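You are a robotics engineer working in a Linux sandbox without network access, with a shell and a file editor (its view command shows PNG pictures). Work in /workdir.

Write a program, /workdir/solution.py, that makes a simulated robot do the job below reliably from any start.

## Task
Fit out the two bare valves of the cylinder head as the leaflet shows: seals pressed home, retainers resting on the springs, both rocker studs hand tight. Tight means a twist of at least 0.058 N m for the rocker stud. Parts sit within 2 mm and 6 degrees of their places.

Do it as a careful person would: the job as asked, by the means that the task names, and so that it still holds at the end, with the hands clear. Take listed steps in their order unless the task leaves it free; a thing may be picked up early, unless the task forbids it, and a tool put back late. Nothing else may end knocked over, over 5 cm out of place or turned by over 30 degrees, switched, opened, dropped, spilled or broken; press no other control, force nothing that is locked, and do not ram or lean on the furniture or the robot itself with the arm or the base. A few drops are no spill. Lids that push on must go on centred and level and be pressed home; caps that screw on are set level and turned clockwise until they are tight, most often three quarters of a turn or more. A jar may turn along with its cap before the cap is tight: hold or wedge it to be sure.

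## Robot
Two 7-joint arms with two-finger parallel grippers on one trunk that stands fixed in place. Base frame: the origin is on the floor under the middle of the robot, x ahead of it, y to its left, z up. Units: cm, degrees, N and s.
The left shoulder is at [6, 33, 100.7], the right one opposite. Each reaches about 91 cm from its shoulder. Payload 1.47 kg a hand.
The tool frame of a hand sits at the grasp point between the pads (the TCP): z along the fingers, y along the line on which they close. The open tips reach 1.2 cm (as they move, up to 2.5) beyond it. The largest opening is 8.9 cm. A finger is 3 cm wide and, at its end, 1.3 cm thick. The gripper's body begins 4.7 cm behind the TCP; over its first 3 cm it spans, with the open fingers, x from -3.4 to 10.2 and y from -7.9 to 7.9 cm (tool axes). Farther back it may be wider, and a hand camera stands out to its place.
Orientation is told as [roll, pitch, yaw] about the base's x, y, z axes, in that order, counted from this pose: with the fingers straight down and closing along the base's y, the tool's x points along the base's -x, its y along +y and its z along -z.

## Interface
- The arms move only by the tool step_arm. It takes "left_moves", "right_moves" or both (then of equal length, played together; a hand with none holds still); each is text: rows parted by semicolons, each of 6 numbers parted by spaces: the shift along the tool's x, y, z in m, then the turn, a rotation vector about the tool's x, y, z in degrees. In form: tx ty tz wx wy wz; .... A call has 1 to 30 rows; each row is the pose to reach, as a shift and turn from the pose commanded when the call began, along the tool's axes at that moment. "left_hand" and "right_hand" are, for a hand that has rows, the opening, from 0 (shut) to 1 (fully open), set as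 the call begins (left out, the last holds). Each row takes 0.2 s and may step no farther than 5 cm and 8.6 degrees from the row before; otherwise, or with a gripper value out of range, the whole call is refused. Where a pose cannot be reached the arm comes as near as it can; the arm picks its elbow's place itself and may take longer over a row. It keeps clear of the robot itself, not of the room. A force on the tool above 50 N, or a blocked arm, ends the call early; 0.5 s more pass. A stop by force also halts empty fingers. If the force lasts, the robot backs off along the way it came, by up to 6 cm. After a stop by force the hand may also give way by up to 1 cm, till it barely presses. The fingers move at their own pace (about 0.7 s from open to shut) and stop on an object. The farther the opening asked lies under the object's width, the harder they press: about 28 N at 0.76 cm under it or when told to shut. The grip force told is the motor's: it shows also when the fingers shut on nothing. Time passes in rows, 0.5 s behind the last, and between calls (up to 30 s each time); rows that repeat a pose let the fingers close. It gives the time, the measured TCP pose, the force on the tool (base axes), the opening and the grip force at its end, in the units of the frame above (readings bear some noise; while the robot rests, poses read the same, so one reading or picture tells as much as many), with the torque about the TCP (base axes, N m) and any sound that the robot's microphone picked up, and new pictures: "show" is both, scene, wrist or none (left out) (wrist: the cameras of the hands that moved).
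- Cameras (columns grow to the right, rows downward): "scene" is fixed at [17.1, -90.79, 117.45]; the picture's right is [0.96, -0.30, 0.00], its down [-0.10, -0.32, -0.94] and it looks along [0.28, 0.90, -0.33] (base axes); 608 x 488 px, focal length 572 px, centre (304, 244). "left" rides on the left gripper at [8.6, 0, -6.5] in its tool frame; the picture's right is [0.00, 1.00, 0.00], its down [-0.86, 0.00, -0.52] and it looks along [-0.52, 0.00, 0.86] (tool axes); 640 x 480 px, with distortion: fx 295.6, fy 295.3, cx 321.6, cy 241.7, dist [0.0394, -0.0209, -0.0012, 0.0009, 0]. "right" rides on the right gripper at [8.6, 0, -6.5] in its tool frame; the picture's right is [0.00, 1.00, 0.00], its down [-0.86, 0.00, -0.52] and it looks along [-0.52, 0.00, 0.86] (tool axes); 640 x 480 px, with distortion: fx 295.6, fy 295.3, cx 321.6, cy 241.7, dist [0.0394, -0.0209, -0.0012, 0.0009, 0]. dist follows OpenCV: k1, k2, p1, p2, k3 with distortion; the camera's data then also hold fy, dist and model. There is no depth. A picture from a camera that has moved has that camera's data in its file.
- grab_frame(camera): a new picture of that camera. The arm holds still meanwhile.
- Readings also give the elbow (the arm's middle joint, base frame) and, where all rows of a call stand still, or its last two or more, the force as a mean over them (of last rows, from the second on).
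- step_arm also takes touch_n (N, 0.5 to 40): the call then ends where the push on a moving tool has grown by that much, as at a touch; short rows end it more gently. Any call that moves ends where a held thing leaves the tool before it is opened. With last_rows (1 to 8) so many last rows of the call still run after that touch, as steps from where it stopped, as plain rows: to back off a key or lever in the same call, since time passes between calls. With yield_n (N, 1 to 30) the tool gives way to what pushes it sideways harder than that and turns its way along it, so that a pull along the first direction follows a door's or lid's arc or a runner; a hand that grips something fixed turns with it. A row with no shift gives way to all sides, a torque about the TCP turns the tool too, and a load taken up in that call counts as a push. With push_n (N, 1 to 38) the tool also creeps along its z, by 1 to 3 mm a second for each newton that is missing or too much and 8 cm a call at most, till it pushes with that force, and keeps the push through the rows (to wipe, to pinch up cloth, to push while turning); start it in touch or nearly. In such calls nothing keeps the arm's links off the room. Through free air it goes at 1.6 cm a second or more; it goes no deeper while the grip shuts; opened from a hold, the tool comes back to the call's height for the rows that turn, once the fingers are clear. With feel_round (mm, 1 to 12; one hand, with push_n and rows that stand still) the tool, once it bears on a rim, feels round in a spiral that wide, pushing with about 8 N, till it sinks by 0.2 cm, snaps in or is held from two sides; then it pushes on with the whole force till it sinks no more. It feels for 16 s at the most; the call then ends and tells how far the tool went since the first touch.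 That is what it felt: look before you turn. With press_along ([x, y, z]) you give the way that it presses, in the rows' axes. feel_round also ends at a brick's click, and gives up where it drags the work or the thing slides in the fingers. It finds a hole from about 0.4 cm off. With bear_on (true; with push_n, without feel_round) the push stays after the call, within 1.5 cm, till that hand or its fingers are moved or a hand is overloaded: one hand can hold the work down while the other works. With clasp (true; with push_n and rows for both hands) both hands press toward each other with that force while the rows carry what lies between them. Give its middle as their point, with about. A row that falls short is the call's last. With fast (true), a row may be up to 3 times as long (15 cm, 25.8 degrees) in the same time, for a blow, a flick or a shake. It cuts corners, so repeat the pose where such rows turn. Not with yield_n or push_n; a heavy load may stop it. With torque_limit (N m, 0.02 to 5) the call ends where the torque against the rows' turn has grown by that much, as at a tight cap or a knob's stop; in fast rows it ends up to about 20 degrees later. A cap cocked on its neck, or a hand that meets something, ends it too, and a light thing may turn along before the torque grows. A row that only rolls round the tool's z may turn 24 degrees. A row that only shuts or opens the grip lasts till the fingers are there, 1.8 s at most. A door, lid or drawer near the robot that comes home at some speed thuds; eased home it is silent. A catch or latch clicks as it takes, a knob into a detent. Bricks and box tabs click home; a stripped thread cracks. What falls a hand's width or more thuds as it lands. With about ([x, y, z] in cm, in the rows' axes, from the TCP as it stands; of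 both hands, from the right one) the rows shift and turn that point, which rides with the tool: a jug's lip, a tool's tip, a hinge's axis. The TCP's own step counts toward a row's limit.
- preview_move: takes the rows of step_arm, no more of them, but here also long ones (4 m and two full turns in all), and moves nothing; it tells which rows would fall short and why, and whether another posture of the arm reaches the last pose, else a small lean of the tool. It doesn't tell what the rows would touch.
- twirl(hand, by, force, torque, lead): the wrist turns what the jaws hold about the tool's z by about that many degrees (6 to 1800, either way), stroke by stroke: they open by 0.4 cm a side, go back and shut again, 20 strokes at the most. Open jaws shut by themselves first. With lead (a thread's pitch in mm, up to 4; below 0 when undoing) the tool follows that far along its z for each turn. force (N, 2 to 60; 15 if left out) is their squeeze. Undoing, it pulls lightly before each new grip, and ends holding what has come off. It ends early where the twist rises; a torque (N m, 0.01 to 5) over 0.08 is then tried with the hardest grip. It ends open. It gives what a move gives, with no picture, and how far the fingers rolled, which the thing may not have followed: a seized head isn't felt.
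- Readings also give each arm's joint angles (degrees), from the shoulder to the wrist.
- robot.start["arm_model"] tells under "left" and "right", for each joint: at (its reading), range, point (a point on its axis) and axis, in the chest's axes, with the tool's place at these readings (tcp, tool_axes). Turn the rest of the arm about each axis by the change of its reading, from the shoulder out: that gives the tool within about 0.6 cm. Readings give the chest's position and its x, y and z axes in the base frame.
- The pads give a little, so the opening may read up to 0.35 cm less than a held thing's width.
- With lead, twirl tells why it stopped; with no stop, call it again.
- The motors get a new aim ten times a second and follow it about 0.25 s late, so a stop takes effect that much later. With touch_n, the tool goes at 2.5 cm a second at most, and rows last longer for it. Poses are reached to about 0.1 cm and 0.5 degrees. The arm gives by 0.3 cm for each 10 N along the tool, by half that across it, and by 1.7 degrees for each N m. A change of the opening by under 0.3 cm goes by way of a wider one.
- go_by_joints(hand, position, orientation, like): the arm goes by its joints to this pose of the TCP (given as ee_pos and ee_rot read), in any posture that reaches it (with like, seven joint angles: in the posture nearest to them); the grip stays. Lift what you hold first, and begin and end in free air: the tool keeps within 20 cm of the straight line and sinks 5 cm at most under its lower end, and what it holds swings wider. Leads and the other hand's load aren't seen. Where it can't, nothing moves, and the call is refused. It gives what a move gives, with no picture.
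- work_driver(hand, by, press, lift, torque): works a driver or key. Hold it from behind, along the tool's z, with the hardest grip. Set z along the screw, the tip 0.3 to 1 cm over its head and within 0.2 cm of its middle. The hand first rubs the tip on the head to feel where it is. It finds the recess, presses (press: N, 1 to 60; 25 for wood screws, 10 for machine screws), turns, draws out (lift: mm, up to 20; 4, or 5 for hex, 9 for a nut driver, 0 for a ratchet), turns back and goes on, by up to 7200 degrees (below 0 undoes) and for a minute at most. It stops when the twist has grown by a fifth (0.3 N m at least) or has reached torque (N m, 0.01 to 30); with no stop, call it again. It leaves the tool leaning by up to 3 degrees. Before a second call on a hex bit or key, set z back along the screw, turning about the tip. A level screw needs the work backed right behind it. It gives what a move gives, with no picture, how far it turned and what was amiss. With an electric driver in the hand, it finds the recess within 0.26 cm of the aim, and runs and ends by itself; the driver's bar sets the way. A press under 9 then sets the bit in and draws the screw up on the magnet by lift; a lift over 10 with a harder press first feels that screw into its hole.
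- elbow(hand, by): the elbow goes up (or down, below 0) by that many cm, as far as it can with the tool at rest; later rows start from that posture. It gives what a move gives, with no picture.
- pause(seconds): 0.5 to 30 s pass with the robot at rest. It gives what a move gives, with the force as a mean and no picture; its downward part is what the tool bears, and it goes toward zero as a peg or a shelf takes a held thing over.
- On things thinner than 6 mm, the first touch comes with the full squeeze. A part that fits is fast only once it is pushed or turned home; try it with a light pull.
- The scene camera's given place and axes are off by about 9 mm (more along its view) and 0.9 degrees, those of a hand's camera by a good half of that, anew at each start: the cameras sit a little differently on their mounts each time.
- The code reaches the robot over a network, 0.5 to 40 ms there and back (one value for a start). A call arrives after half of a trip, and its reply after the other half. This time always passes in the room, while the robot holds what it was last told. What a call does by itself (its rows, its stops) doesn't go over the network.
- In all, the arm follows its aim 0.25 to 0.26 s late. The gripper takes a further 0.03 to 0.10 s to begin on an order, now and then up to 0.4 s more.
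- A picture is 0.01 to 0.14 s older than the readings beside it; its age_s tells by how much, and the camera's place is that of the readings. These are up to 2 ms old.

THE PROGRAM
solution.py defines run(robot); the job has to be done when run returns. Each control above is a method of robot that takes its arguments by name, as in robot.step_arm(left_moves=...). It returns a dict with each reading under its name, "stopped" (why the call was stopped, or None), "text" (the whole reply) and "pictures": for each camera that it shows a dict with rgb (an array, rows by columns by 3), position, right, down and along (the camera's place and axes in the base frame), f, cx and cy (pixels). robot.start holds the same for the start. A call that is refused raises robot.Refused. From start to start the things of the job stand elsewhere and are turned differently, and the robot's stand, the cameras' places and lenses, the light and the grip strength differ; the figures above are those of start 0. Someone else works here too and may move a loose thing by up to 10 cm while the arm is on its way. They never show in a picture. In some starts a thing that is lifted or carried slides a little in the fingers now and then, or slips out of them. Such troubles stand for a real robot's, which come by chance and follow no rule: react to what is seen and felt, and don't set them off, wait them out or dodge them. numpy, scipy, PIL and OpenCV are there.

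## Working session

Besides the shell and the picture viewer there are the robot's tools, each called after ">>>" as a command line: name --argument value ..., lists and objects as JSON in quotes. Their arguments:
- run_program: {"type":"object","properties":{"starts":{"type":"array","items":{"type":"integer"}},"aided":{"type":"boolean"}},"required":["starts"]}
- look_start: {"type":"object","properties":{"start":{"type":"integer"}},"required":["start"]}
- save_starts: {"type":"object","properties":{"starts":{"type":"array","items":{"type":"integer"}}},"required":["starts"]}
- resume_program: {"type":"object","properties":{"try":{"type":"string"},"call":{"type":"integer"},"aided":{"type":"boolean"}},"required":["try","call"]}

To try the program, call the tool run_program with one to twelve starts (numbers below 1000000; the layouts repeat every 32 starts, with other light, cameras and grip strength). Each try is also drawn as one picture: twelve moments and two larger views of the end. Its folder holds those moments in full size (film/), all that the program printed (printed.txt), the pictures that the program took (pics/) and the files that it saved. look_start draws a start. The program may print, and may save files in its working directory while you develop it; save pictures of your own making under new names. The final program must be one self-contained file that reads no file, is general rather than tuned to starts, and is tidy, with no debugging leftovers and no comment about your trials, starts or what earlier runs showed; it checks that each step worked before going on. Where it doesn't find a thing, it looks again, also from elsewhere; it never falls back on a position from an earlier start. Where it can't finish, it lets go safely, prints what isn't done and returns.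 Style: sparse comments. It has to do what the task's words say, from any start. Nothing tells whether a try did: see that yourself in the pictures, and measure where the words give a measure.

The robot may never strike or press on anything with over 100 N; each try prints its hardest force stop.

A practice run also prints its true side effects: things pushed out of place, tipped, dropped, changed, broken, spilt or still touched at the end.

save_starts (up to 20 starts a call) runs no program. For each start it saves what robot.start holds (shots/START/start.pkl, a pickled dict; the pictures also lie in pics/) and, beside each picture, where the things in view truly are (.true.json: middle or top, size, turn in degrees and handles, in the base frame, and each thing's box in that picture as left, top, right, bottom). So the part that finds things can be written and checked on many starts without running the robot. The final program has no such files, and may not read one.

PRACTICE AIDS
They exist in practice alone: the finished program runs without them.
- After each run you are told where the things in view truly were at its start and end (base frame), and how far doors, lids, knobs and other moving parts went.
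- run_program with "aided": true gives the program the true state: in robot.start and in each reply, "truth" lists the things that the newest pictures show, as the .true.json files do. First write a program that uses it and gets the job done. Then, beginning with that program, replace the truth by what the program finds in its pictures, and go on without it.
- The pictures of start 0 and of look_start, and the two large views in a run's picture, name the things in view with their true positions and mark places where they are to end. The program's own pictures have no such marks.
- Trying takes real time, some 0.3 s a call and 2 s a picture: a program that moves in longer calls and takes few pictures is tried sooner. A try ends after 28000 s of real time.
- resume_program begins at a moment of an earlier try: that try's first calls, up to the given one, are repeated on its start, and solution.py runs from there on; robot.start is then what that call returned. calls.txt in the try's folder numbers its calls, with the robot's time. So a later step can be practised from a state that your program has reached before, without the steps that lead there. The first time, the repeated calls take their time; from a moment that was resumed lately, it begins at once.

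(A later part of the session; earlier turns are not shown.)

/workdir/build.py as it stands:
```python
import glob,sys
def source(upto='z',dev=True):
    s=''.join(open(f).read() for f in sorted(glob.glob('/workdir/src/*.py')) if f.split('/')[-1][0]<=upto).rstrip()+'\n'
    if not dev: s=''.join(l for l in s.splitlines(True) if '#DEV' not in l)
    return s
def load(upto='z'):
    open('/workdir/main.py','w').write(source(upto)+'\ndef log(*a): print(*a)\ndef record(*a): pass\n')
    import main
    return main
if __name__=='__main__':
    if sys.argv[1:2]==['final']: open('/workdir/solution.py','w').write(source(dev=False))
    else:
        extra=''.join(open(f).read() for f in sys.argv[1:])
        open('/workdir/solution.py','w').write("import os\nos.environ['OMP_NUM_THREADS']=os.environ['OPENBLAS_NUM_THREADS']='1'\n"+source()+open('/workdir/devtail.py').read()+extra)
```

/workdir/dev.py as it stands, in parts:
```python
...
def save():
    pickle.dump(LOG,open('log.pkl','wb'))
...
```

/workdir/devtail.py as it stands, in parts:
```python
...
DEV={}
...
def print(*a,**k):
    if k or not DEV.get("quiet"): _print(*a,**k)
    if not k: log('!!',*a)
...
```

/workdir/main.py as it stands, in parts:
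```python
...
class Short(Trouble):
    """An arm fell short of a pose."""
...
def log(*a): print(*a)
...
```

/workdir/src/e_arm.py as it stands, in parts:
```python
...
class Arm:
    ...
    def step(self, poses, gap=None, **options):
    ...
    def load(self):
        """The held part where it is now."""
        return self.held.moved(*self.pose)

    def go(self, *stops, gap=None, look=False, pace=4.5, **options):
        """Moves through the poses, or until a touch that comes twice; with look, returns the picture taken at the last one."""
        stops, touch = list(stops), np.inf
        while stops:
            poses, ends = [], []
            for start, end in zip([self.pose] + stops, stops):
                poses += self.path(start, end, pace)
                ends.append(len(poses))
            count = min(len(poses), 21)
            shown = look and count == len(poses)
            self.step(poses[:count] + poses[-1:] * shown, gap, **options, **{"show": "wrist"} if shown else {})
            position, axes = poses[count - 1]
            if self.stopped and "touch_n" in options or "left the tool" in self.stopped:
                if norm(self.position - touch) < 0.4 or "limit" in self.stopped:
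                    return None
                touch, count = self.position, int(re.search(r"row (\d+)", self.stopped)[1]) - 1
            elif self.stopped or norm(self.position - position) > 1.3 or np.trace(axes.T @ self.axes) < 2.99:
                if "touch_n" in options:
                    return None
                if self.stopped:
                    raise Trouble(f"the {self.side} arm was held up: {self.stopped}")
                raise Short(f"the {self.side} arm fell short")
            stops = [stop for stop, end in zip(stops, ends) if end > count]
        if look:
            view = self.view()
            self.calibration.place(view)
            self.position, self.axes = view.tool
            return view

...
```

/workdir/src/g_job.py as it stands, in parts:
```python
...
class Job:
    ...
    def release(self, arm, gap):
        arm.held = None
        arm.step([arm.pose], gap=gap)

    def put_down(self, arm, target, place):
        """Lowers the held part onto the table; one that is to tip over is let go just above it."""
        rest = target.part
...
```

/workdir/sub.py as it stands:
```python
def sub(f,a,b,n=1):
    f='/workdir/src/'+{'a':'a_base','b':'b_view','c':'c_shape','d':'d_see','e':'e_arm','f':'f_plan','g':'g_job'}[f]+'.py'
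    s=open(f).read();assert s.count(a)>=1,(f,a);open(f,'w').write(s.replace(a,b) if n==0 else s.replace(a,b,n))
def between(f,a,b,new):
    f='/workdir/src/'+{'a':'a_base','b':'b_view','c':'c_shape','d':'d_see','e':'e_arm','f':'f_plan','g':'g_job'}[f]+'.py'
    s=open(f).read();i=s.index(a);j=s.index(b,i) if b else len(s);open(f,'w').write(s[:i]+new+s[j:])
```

View /tmp/v.png

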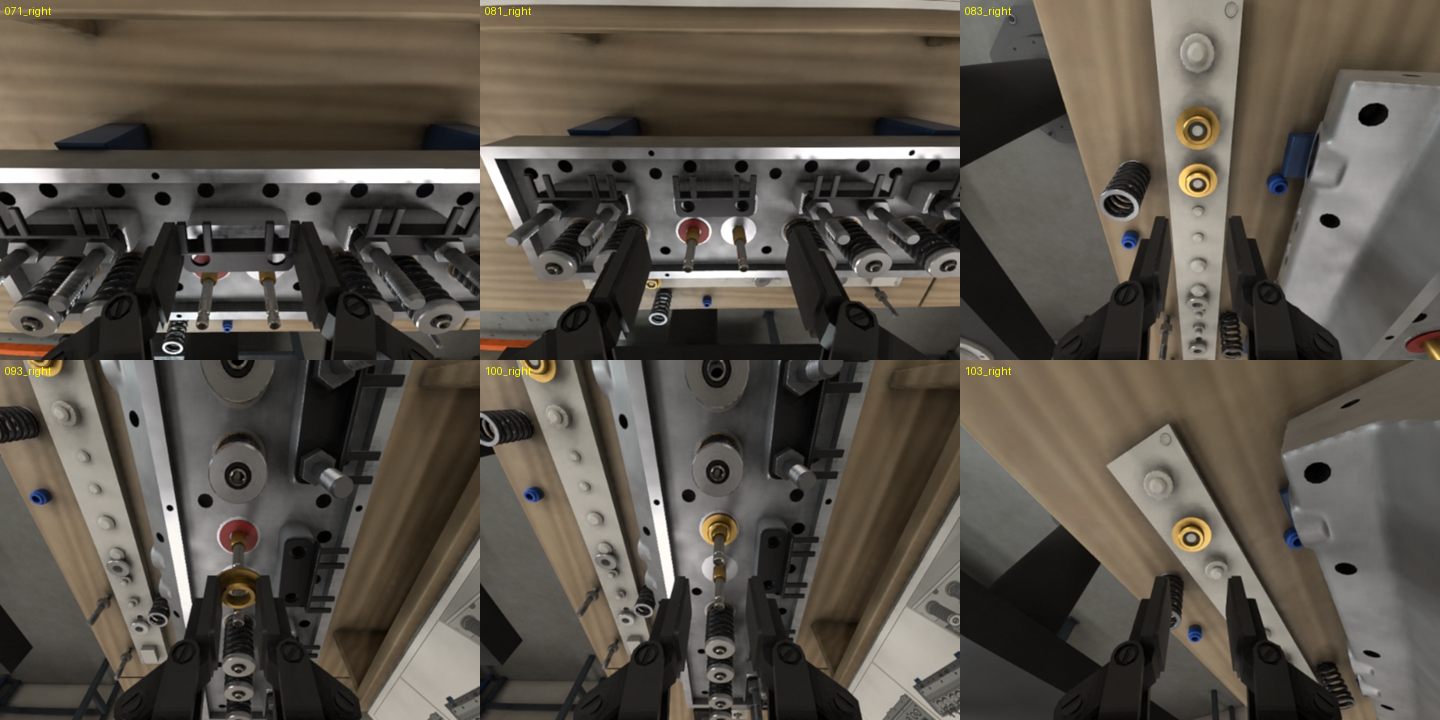

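```bash
cd /workdir; grep -l "fell short" runs/03[1-5]_*/printed.txt; grep -h -B4 -A3 "fell short" runs/033_*/printed.txt runs/034_*/printed.txt 2>/dev/null | cut -c1-220 | head -70; sed -n 150,260p src/e_arm.py
```

```text
                break
        return norm(self.position - position)

    def reaches(self, stops):
        """Asks the robot whether the arm can go through these poses."""
        poses = [pose for start, end in zip([self.pose] + stops, stops) for pose in self.path(start, end, 25, 50)]
        try:
            text = self.robot.preview_move(**{self.side + "_moves": self.rows(poses)})["text"]
            if "fall short" in text: log(text[:200])  #DEV
            return "fall short" not in text
        except self.robot.Refused:
            return True

    def pulled_in(self, positions, axes, limit):
        """The positions, drawn toward the shoulder where the arm would have to stretch beyond the limit."""
        for _ in range(4):
            excess = np.maximum(norm(self.to_wrist(positions, axes)) - limit, 0)
            positions = positions + unit((self.shoulder - positions) * [1, 1, 0]) * excess[..., None]
        return positions

    def over(self, start, end, parts, held=None):
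        """The stops on a low way from pose to pose that keeps the hand, and what it holds, clear of everything."""
        points = np.r_[finger_points(self.gap, 1), BODY, held.place(held.shape.faces) if held else BODY[:1]]
        direct, axes = map(np.array, zip(start, *self.path(start, end, 2.2, 8)))
        grid = self.pulled_in(direct + np.arange(0, 25, 1.5)[:, None, None] * Z, axes, 63.4)
        grid[0, [0, -1]] = start[0], end[0]
        free = np.array([np.minimum(clearance(world, parts), world[..., 2] - TABLE - 5).min(1)
                         for world in (row[:, None] + points @ axes.swapaxes(1, 2) for row in grid)])
        needs = np.minimum(*[free[0, k] + 0.15 * norm(grid - direct[k]) - 0.1 for k in (0, -1)])
        tight = free < np.clip(needs, 0.6, 2.5)
        levels = np.minimum(np.logical_or.accumulate(tight[::-1]).sum(0), len(grid) - 1)
        corners = [0]
        while (k := corners[-1]) < len(levels) - 1:
            slopes = (levels[k + 1:] - levels[k]) / np.arange(1, len(levels) - k)
            corners.append(len(levels) - 1 - slopes[::-1].argmax())
        return [(grid[levels[k], k], axes[k]) for k in corners if levels[k]] + [end]

    def eye_at(self, eye, yaw, tilt):
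        """The pose that brings the camera there, or as near as the arm reaches."""
        axes = hand_axes(yaw, tilt)
        return self.pulled_in(eye - axes @ self.calibration.mount(self.side)[0], axes, 62.5), axes

    def parked(self):
        spot = self.shoulder + [32, 34 * self.sign, 4]
        return spot, hand_axes(self.outward(spot, DOWN) + np.clip(self.twist(*self.pose), -120, 120), 0)

    @property
    def wound(self):
        """Whether the shoulder or the wrist has swung over into a posture that has little range left."""
        _, second, third, _, fifth, sixth, _ = self.reply[self.side + "_joint angles"]
        return abs(third) > (90 if second < 0 else 140) or abs(fifth) > 125 or sixth < -35

    def ease(self):
        """Raises an elbow that has drifted aside."""
        if 35 < abs(self.reply[self.side + "_joint angles"][2]) < 90:
            with suppress(self.robot.Refused):
                self.note(self.robot.elbow(hand=self.side, by=20))

    def unwind(self):
        """Goes by the joints to the parking place, in a posture with range to spare."""
        spot, turned = self.parked()[0], about(Z, self.calibration.state[3] * 180 / np.pi)
        position = self.reading[0] + turned @ (spot - self.position)
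        rotation = Rotation.from_matrix(turned @ hand_axes(self.outward(spot, DOWN), 0) @ DOWN)
        log('unwind', self.side, self.reply[self.side + '_joint angles'])  #DEV
        with suppress(self.robot.Refused):
            self.note(self.robot.go_by_joints(hand=self.side, position=list(position), like=[-45, 20, 0, 90, 0, 70, 0],
                                              orientation=list(rotation.as_euler("xyz", degrees=True))))
        log('   ->', self.reply[self.side + '_joint angles'], self.stopped)  #DEV
```

```bash
cd /workdir; python3 - <<'E'
import json,glob,re
for s in (322,323,328):
    d=f'runs/036_start{s}/'
    print(s)
    fs=sorted(glob.glob(d+'pics/*.json'))
    print(' '.join('%s%s'%(f.split('/')[-1][:5],[round(v) for v in json.load(open(f))['position']]) for f in fs[28:]))
E
awk '{printf "%s:%s%s ", $1,$2,($4=="step_arm"?"":"("$4")")}' runs/036_start322/calls.txt | cut -c2200-3600
```

```text
322
107_l[74, 4, 101] 116_l[73, 4, 105] 119_l[50, -10, 92] 127_l[68, 0, 103] 137_l[68, 0, 106] 217_l[70, 11, 103] 294_l[70, 6, 103] 295_l[71, 4, 102] 309_l[70, 2, 102] 322_l[47, 2, 88] 330_l[67, -1, 100] 338_l[67, -1, 100] 341_l[39, -7, 97] 342_l[39, 15, 98] 343_l[53, 9, 104] 344_l[53, 6, 103] 345_l[35, 12, 98] 346_l[35, 34, 97] 348_r[35, -33, 97] 349_r[35, -12, 96] 350_r[53, -5, 103] 351_r[53, -9, 103] 353_r[38, -15, 96] 354_r[39, 6, 97] 356_r[49, 11, 91] 364_r[61, 1, 104] 371_r[61, 2, 105] 375_r[41, -22, 91] 382_r[67, 9, 103] 388_r[67, 10, 102] 390_r[56, -2, 93] 396_r[65, 5, 104] 403_r[65, 5, 103] 405_r[48, -2, 90] 412_r[66, 10, 100] 413_r[66, 11, 100] 418_r[66, 10, 104] 420_r[51, -10, 91] 427_r[60, 8, 100] 433_r[61, 8, 103]
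323
128_r[53, -20, 94] 136_r[70, 13, 103] 143_r[70, 13, 107] 146_r[35, 11, 92] 156_r[36, -28, 97] 158_r[36, -7, 97] 159_r[53, 0, 103] 160_r[52, -4, 103] 161_r[38, -10, 96] 163_r[38, 10, 97] 167_l[38, -1, 97] 168_l[38, 20, 97] 169_l[52, 14, 103] 171_l[52, 10, 103] 172_l[36, 17, 97] 173_l[35, 38, 97] 181_r[22, 10, 82] 191_r[45, -33, 91] 199_r[40, -37, 100] 200_r[40, -15, 100] 201_r[57, -9, 106] 202_r[56, -13, 106] 203_r[42, -19, 100] 204_r[41, 2, 100] 208_l[40, 29, 100] 210_l[40, 8, 100] 211_l[56, 1, 106] 212_l[56, 5, 107] 213_l[42, 11, 100] 214_l[42, -10, 100] 220_r[50, -40, 94] 228_r[71, 7, 103] 235_r[71, 7, 106] 313_l[69, 16, 103] 389_l[70, 11, 103] 390_l[71, 9, 102] 400_l[70, 7, 102] 413_l[31, -3, 88] 420_l[67, 4, 100] 427_l[67, 3, 101] 430_l[40, -3, 102] 431_l[40, 18, 102] 432_l[54, 12, 108] 433_l[55, 8, 108] 436_l[38, 15, 102] 437_l[37, 36, 103] 439_r[38, -30, 102] 440_r[38, -9, 102] 442_r[55, -2, 108] 444_r[54, -6, 108] 445_r[40, -12, 102] 446_r[40, 9, 102] 449_r[43, 30, 88] 456_r[67, 10, 100] 463_r[67, 10, 102] 467_l[41, 11, 91] 474_l[67, 3, 103] 482_l[67, 3, 102] 484_l[47, 29, 92] 491_l[66, 11, 103] 492_l[66, 11, 103] 499_l[66, 11, 102] 502_l[40, -12, 91] 510_l[40, -5, 99] 511_l[40, 16, 100] 512_l[54, 10, 105] 513_l[55, 6, 105] 514_l[38, 13, 99] 515_l[38, 34, 99] 517_r[40, 7, 99] 518_r[40, -14, 99] 519_r[54, -8, 104] 520_r[55, -4, 105] 521_r[38, -11, 99] 522_r[38, -32, 98] 527_l[41, -12, 91] 534_l[62, 1, 100] 535_l[62, 1, 100] 540_l[62, 1, 104] 542_l[40, -17, 91] 550_l[62, -4, 100] 556_l[62, -4, 103]
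328
104_r[42, -43, 92] 111_r[67, 0, 101] 118_r[67, 0, 105] 120_r[50, 7, 94] 127_r[62, 3, 103] 136_r[62, 3, 107] 216_r[57, 12, 103] 293_r[56, 7, 103] 294_r[66, 4, 102] 309_r[65, 2, 102] 324_r[38, -10, 86] 331_r[63, -2, 98] 339_r[63, -2, 99] 342_r[30, -33, 97] 343_r[31, -12, 97] 345_r[47, -5, 103] 346_r[47, -9, 103] 347_r[34, -15, 97] 348_r[34, 6, 97] 352_l[34, -6, 97] 353_l[34, 15, 97] 354_l[48, 9, 103] 355_l[47, 5, 103] 357_l[30, 12, 97] 358_l[30, 33, 97] 361_l[42, -2, 88] 368_l[62, 5, 100] 374_l[62, 5, 102] 376_l[41, -29, 91] 382_l[63, -1, 103] 388_l[63, 0, 102] 390_l[46, -5, 93] 397_l[44, -5, 91] 403_l[44, -5, 91] 405_l[38, -27, 90] 413_l[56, -4, 100] 414_l[56, -5, 100] 419_l[55, -5, 103] 422_l[34, -16, 91] 428_l[57, -9, 100] 433_l[57, -9, 103]
8.1 225:490.5 226:491.3 227:492.2 228:496.7 229:498.1 230:500.5 231:501.2 232:502.2 233:506.9 234:508.2 235:510.6 236:511.3 237:512.2 238:517.0 239:517.9 240:520.3 241:521.0 242:522.0 243:526.5 244:527.4 245:529.8 246:530.5 247:531.4 248:536.7 249:538.4 250:540.7 251:541.5 252:542.4 253:546.9 254:548.3 255:550.6 256:551.7 257:554.1 258:556.1 259:556.9 260:557.6 261:560.1 262:561.3 263:562.0 264:563.0 265:563.7 266:564.4 267:565.2 268:565.9 269:566.8 270:569.8 271:572.1 272:574.2 273:575.1 274:577.6 275:578.6 276:579.3 277:580.2 278:581.0 279:581.7 280:582.6 281:585.5 282:587.6(preview_move) 283:589.9 284:592.6 285:593.8 286:594.5 287:595.2 288:596.2 289:597.5 290:599.6 291:600.5 292:602.0 293:604.4 294:605.7 295:606.6 296:608.5 297:609.9 298:611.0 299:611.9 300:613.4 301:615.7 302:617.5 303:619.7 304:623.6 305:625.9 306:627.8 307:630.5 308:633.4 309:636.0 310:638.2 311:642.2 312:645.0 313:647.5 314:672.8(preview_move) 315:676.2 316:679.8 317:680.9 318:681.9 319:682.9 320:684.7 321:688.6 322:690.2 323:691.8 324:693.7 325:694.7 326:702.4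 327:704.3 328:705.6 329:706.8 330:710.1(elbow) 331:710.4(preview_move) 332:711.4(elbow) 333:715.0 334:717.8 335:719.4 336:720.8 337:721.9 338:724.7 339:725.6 340:727.0 341:729.9 342:731.0 343:732.0 344:732.9 345:734.1 346:736.5(preview_move) 347:738.7 348:741.6 349:743.1 350:744.7 351:746.1 352:748.6 353:749.5 354:751.2 355:752.0 356:755.1 357:756
```

```bash
cd /workdir; python3 - <<'E'
import json,glob
import numpy as np
from PIL import Image,ImageDraw
fs=['036_start322/pics/330_left','036_start322/pics/338_left','036_start323/pics/420_left','036_start323/pics/427_left','036_start328/pics/331_right','036_start328/pics/339_right']
im=Image.new('RGB',(1440,720))
for k,f in enumerate(fs):
    p=Image.open('runs/'+f+'.png').resize((480,360));ImageDraw.Draw(p).text((5,5),f,fill='yellow');im.paste(p,(k//2*480,k%2*360))
    j=json.load(open('runs/'+f+'.json'));print(f,{k:v for k,v in j.items() if k in('position','along','right')})
im.save('/tmp/v.png')
E
sed -n 1,52p src/e_arm.py
```

```text
036_start322/pics/330_left {'position': [67.11, -1.49, 99.82], 'right': [-0.6442, -0.7649, 0.0028], 'along': [-0.3924, 0.3273, -0.8596]}
036_start322/pics/338_left {'position': [67.04, -1.45, 100.36], 'right': [-0.6413, -0.7672, -0.0046], 'along': [-0.3878, 0.3293, -0.8609]}
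036_start323/pics/420_left {'position': [67.09, 3.61, 99.65], 'right': [-0.6425, -0.7663, 0.0023], 'along': [-0.3975, 0.3306, -0.856]}
036_start323/pics/427_left {'position': [66.51, 3.49, 100.62], 'right': [-0.6431, -0.7657, -0.0092], 'along': [-0.381, 0.3304, -0.8635]}
036_start328/pics/331_right {'position': [62.66, -1.96, 97.83], 'right': [-0.6393, -0.769, 0.0003], 'along': [-0.5259, 0.4368, -0.7299]}
036_start328/pics/339_right {'position': [62.68, -2.32, 98.65], 'right': [-0.6447, -0.7645, -0.005], 'along': [-0.5163, 0.4402, -0.7346]}
# ---------------------------------------------------------------- arms

class Arm:
    """One arm. Every move starts from the latest reading, so errors do not add up."""

    def __init__(self, robot, side, calibration):
        self.robot, self.side, self.calibration = robot, side, calibration
        self.sign = 1 if side == "left" else -1
        self.model = robot.start["arm_model"][side]
        self.base = np.array(robot.start["chest position"]) + self.model["point"][0]
        self.held = self.taken = self.grip = None
        self.width, self.heard, self.barred = 0.0, "", []
        self.note(robot.start)

    def note(self, reply):
        """Takes in a reply. The joint angles give the TCP with less noise than its own reading."""
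        model, side = self.model, self.side
        tcp = np.array(model["tcp"], float)
        for now, then, point, axis in [*zip(reply[side + "_joint angles"], model["at"], model["point"], model["axis"])][::-1]:
            tcp = point + about(np.array(axis), now - then) @ (tcp - point)
        tcp = reply["chest position"] + tcp @ np.array(reply["chest axes"])
        self.reading = (0.75 * tcp + 0.25 * np.array(reply[side + "_ee_pos"]),
                        Rotation.from_euler("xyz", reply[side + "_ee_rot"], degrees=True).as_matrix() @ DOWN)
        self.reply, self.gap, self.stopped = reply, reply[side + "_finger_gap"], reply.get("stopped") or ""
        self.position, self.axes = self.calibration.to_head(*self.reading)

    def view(self):
        return View(self.reply, self.side, self.reading)

    @property
    def shoulder(self):
        return self.calibration.to_head(self.base)[0]

    def outward(self, position, axes):
        """The yaw at which the camera faces away from the shoulder, mid-range for the wrist."""
        way = position - 24.7 * axes[..., 2] - self.shoulder
        return np.degrees(np.arctan2(way[..., 1], way[..., 0])) + 180

    def twist(self, position, axes):
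        yaw = np.degrees(np.arctan2(-axes[..., 1, 0] - axes[..., 0, 1], axes[..., 1, 1] - axes[..., 0, 0]))
        return wrap(yaw - self.outward(position, axes))

    def to_wrist(self, position, axes):
        fingers = axes[..., 2]
        way = position - 24.7 * fingers - self.shoulder
        return way - 7.6 * unit(way - fingers * np.sum(way * fingers, -1, keepdims=True))

    def effort(self, position, axes):
        """Nil in the middle of the arm's range, endless beyond it; the elbow is taken to be up."""
        way = self.to_wrist(position, axes)
        stretch, ahead = norm(way), unit(way)
        up, sag = unit(Z - ahead * ahead[..., 2:]), np.arccos(np.minimum(stretch / 71, 1))[..., None]
```

View /tmp/v.png

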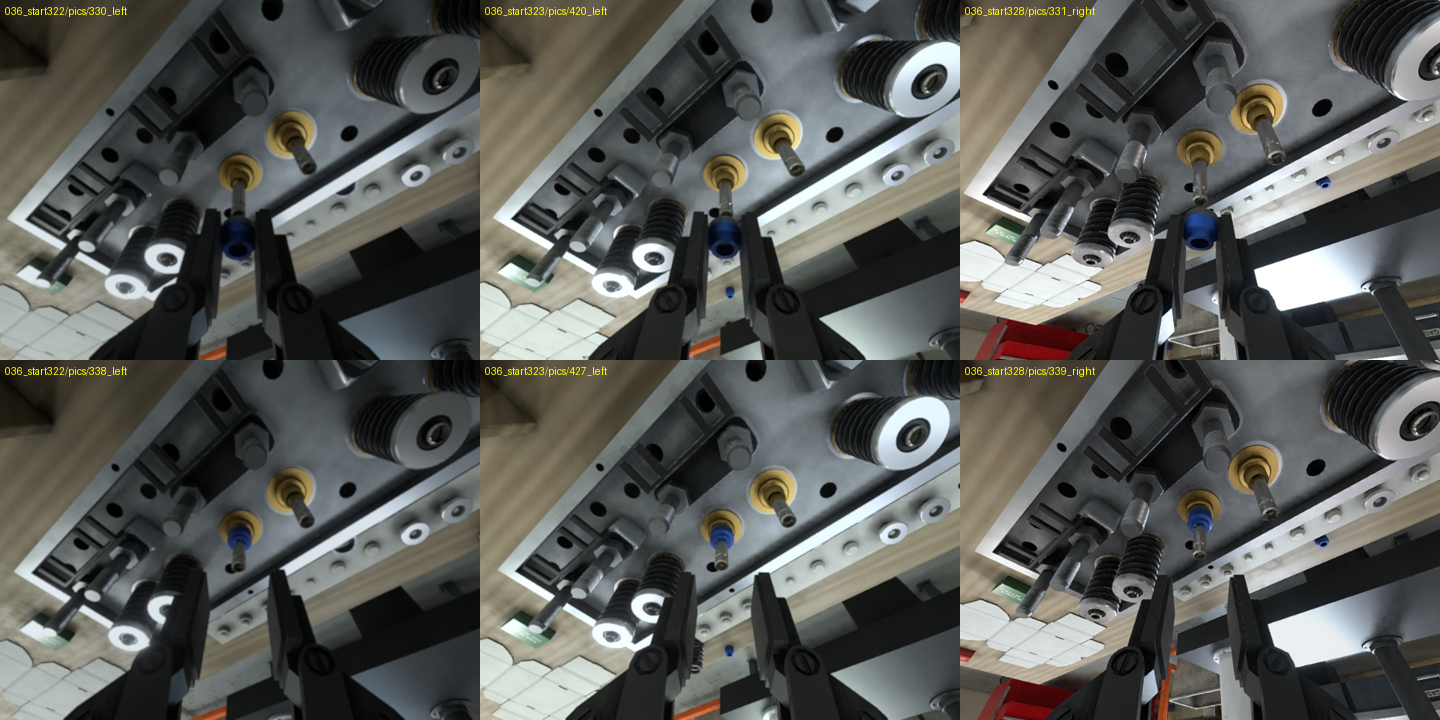

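```bash
cd /workdir; python3 - <<'E'
import json,glob
import numpy as np
from PIL import Image,ImageDraw
d='runs/036_start329/pics/'
fs=sorted(glob.glob(d+'*.json'))
print(' '.join('%s%s'%(f.split('/')[-1][:5],[round(v) for v in json.load(open(f))['position']]) for f in fs[-34:]))
E
cat devtail.py | head -70
```

```text
309_r[65, -3, 102] 321_r[42, 0, 88] 328_r[62, -6, 100] 335_r[62, -6, 102] 337_r[42, 6, 88] 344_r[62, -1, 99] 350_r[62, 0, 102] 352_r[43, 28, 91] 359_r[63, -5, 103] 367_r[63, -5, 102] 372_l[46, -3, 92] 379_l[44, -10, 91] 380_l[44, -10, 92] 381_l[44, -10, 91] 387_l[44, -10, 91] 391_l[34, -11, 97] 393_l[34, 10, 97] 394_l[47, 4, 103] 395_l[47, 0, 103] 397_l[47, 1, 103] 399_l[30, 7, 97] 401_l[30, 28, 97] 405_r[30, -38, 97] 406_r[30, -17, 97] 407_r[47, -10, 103] 408_r[48, -14, 103] 410_r[34, -20, 97] 411_r[34, 1, 97] 414_r[46, -23, 91] 420_r[61, 6, 100] 425_r[61, 6, 104] 427_r[42, -1, 86] 433_r[60, 0, 101] 438_r[61, 0, 104]

import pickle,time,traceback
cv2.setNumThreads(1)
class Logged:
    def __init__(s,robot):
        s._r=robot;s.start=robot.start;s.Refused=robot.Refused;s.n=0;s.last=robot.start;s.f=open('log.pkl','wb');s.truth={}
    def __getattr__(s,name):
        f=getattr(s._r,name)
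        def call(**kw):
            s.n+=1
            o=f(**kw)
            if 't' in o: s.last=o
            pickle.dump((s.n,name,kw,{k:v for k,v in o.items() if k!='pictures'}),s.f);s.f.flush()
            return o
        return call
DEV={}
def log(*a):
    r=DEV['robot']
    if DEV.get('prev')==(r.n,str(a)): return
    DEV['prev']=r.n,str(a)
    with open('dev.txt','a') as f: print('%3d %4.0f'%(r.n,r.last['t']),*a,file=f)
_print=print
def print(*a,**k):
    if k or not DEV.get("quiet"): _print(*a,**k)
    if not k: log('!!',*a)
def flat(p): return p.shape.name,p.position,p.axes
def truth_near(p,goal=None):
    T=DEV['robot'].last.get('truth') or [];cal=DEV['job'].calibration
    c=p.middle if p.shape.round else p.place(np.array([1.1,0,.6]))
    T=[t for t in T if t['name'].endswith(p.shape.name)]
    if not T: return None
    t=min(T,key=lambda t:norm(cal.to_head(np.array(t['centre']))[0]-c))
    o=DEV.get('origin',cal.state[:3])
    if goal: return 'T %s l%d'%(np.round(np.array(t['centre'])-o-(c-p.position)-goal.position,2),t['tilt'])
    return np.array(t['centre'])-o,t['tilt'],t['yaw'],c
def record(tag,view,prior,others,seen):
    t=truth_near(seen)
    log(tag,seen.shape.name,'h%d s%.2f'%(view.holes,seen.score),'d',np.round(seen.middle-prior.middle,2),'at',np.round(seen.position,2),'l%.1f'%seen.lean,*(['ERR',np.round(t[3]-t[0],2),'l%d'%t[1]] if t else []))
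    with open('fits.pkl','ab') as f: pickle.dump((DEV['robot'].n,tag,view.__dict__,flat(prior),[flat(o) for o in others],flat(seen),t),f)
def describe(c):
    g=c.grip;tip=g.position+g.axes[:,2]*tip_reach(g.width)
    a=g.pose(c.part,c.pick.spin);b=g.pose(c.target.part,c.place.spin)
    return '== %s %s %s b%d e%.1f/%.1f c%.1f(%.1f,%.1f,%.1f) t%d gap%.1f way%d %s'%(c.part.shape.name,np.round(c.part.middle,1),c.arm.side,g.tilt,tip[2],tip[0],c.cost,g.cost,c.pick.cost,c.place.cost,angle(a[1][:,2],-Z),c.pick.gap-g.width,len(c.pick.empty),'' if c.target.kind==FINAL else 'REST %s'%np.round(c.target.part.middle))
def record_survey(views,job):
    with open('surveys.pkl','ab') as f: pickle.dump((DEV['robot'].n,[v.__dict__ for v in views],[flat(p) for p in job.loose],[flat(p) for p in job.fitted.values()],job.calibration.__dict__),f)
def checkpoint(job):
    with open('states.pkl','ab') as f: pickle.dump((DEV['robot'].n,job.calibration.__dict__,[flat(p) for p in job.loose],{GOALS.index(g):flat(p) for g,p in job.fitted.items()},[STEPS.index(s) for s in job.done],job.active and job.active.side,len(job.surveys),DEV['robot'].start['arm_model'],DEV.get('origin')),f)
def restore(robot,run,n):
    import glob
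    S={s.name:s for s in(SHIM,PLATE,SEAT,STUD,SEAL,SPRING,RETAINER)}
    with open(glob.glob('/workdir/runs/'+run+'/states.pkl')[0],'rb') as f:
        while (st:=pickle.load(f))[0]!=n: pass
    robot.start['arm_model']=st[7];job=Job(robot);job.calibration.__dict__.update(st[1])
    if st[8] is not None: DEV['origin']=st[8]
    job.loose=[Part(S[a],b,c) for a,b,c in st[2]];job.fitted={GOALS[k]:Part(S[a],b,c) for k,(a,b,c) in st[3].items()};job.done={STEPS[k] for k in st[4]};job.surveys=st[6]
    for a in job.arms:
        a.note(a.reply)
        if a.side==st[5]: job.active=a
    return job
_run=run;_init=Job.__init__
def init(self,robot): _init(self,robot);DEV['job']=self
Job.__init__=init
def run(robot):
    DEV['robot']=r=Logged(robot);t0=time.time()
    for t in robot.start.get('truth') or []:
        if 'shim' in t['name'] and robot.start['t']==0: DEV['origin']=np.array([t['centre'][0]+17,t['centre'][1]-26,84.2])
    try: (DEV.get('main') or _run)(r)
    except Exception: print(traceback.format_exc())
    log('end real %.0f cpu %.0f'%(time.time()-t0,time.process_time()))
```

```bash
cd /workdir; python3 - <<'E'
from PIL import Image,ImageDraw
d='runs/036_start329/pics/'
fs=['372_left','379_left','380_left','381_left','387_left','395_left']
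im=Image.new('RGB',(1440,720))
for k,f in enumerate(fs):
    p=Image.open(d+f+'.png').resize((480,360));ImageDraw.Draw(p).text((5,5),f,fill='yellow');im.paste(p,(k%3*480,k//3*360))
im.save('/tmp/v.png')
import json
for f in fs: 
    j=json.load(open(d+f+'.json'));print(f,j['position'],j['along'])
E
```

```text
372_left [45.97, -2.74, 92.47] [0.0273, 0.174, -0.9844]
379_left [43.95, -9.92, 91.22] [0.9382, 0.3453, -0.0241]
380_left [43.67, -9.91, 92.1] [0.938, 0.3383, -0.0757]
381_left [43.81, -9.68, 91.33] [0.94, 0.3402, -0.0227]
387_left [43.81, -9.79, 91.34] [0.9395, 0.3425, -0.0105]
395_left [47.32, 0.45, 102.71] [0.05, 0.0525, -0.9974]
```

View /tmp/v.png

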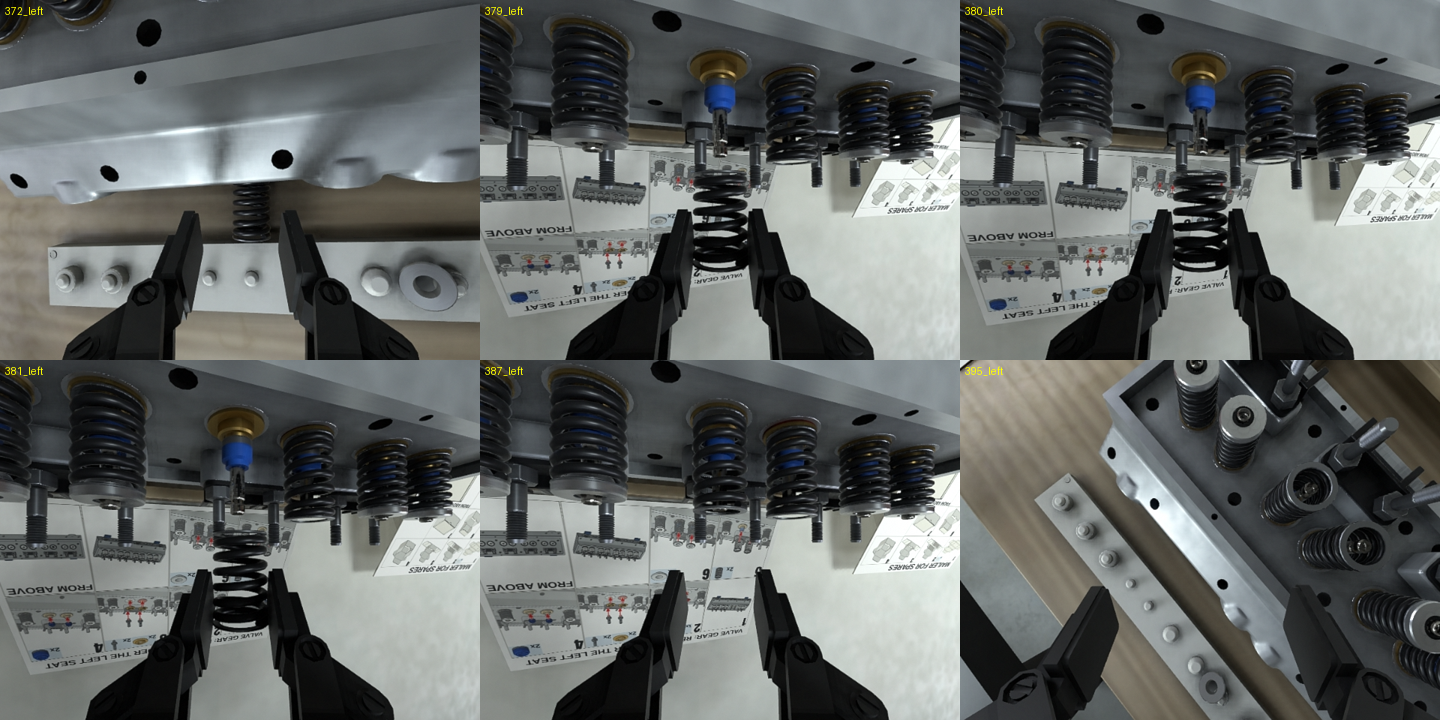

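```bash
cd /workdir; cat > e1.py <<'E'
from sub import *
sub('e',"""                raise Short(f"the {self.side} arm fell short")""","""                log('SHORT', np.round(self.position - position, 2), round(np.trace(axes.T @ self.axes), 4), self.reply[self.side + '_force'], self.reply['text'][:300])  #DEV
                raise Short(f"the {self.side} arm fell short")""")
sub('g',"""        arm.held = None
        arm.step([arm.pose], gap=gap)
""","""        arm.held = None
        before = arm.position  #DEV
        arm.step([arm.pose], gap=gap)
        log('release', np.round(arm.position - before, 2), arm.reply[arm.side + '_force'], arm.gap)  #DEV
""")
E
python3 e1.py; rm e1.py; python3 build.py
```

```text
(no output)
```

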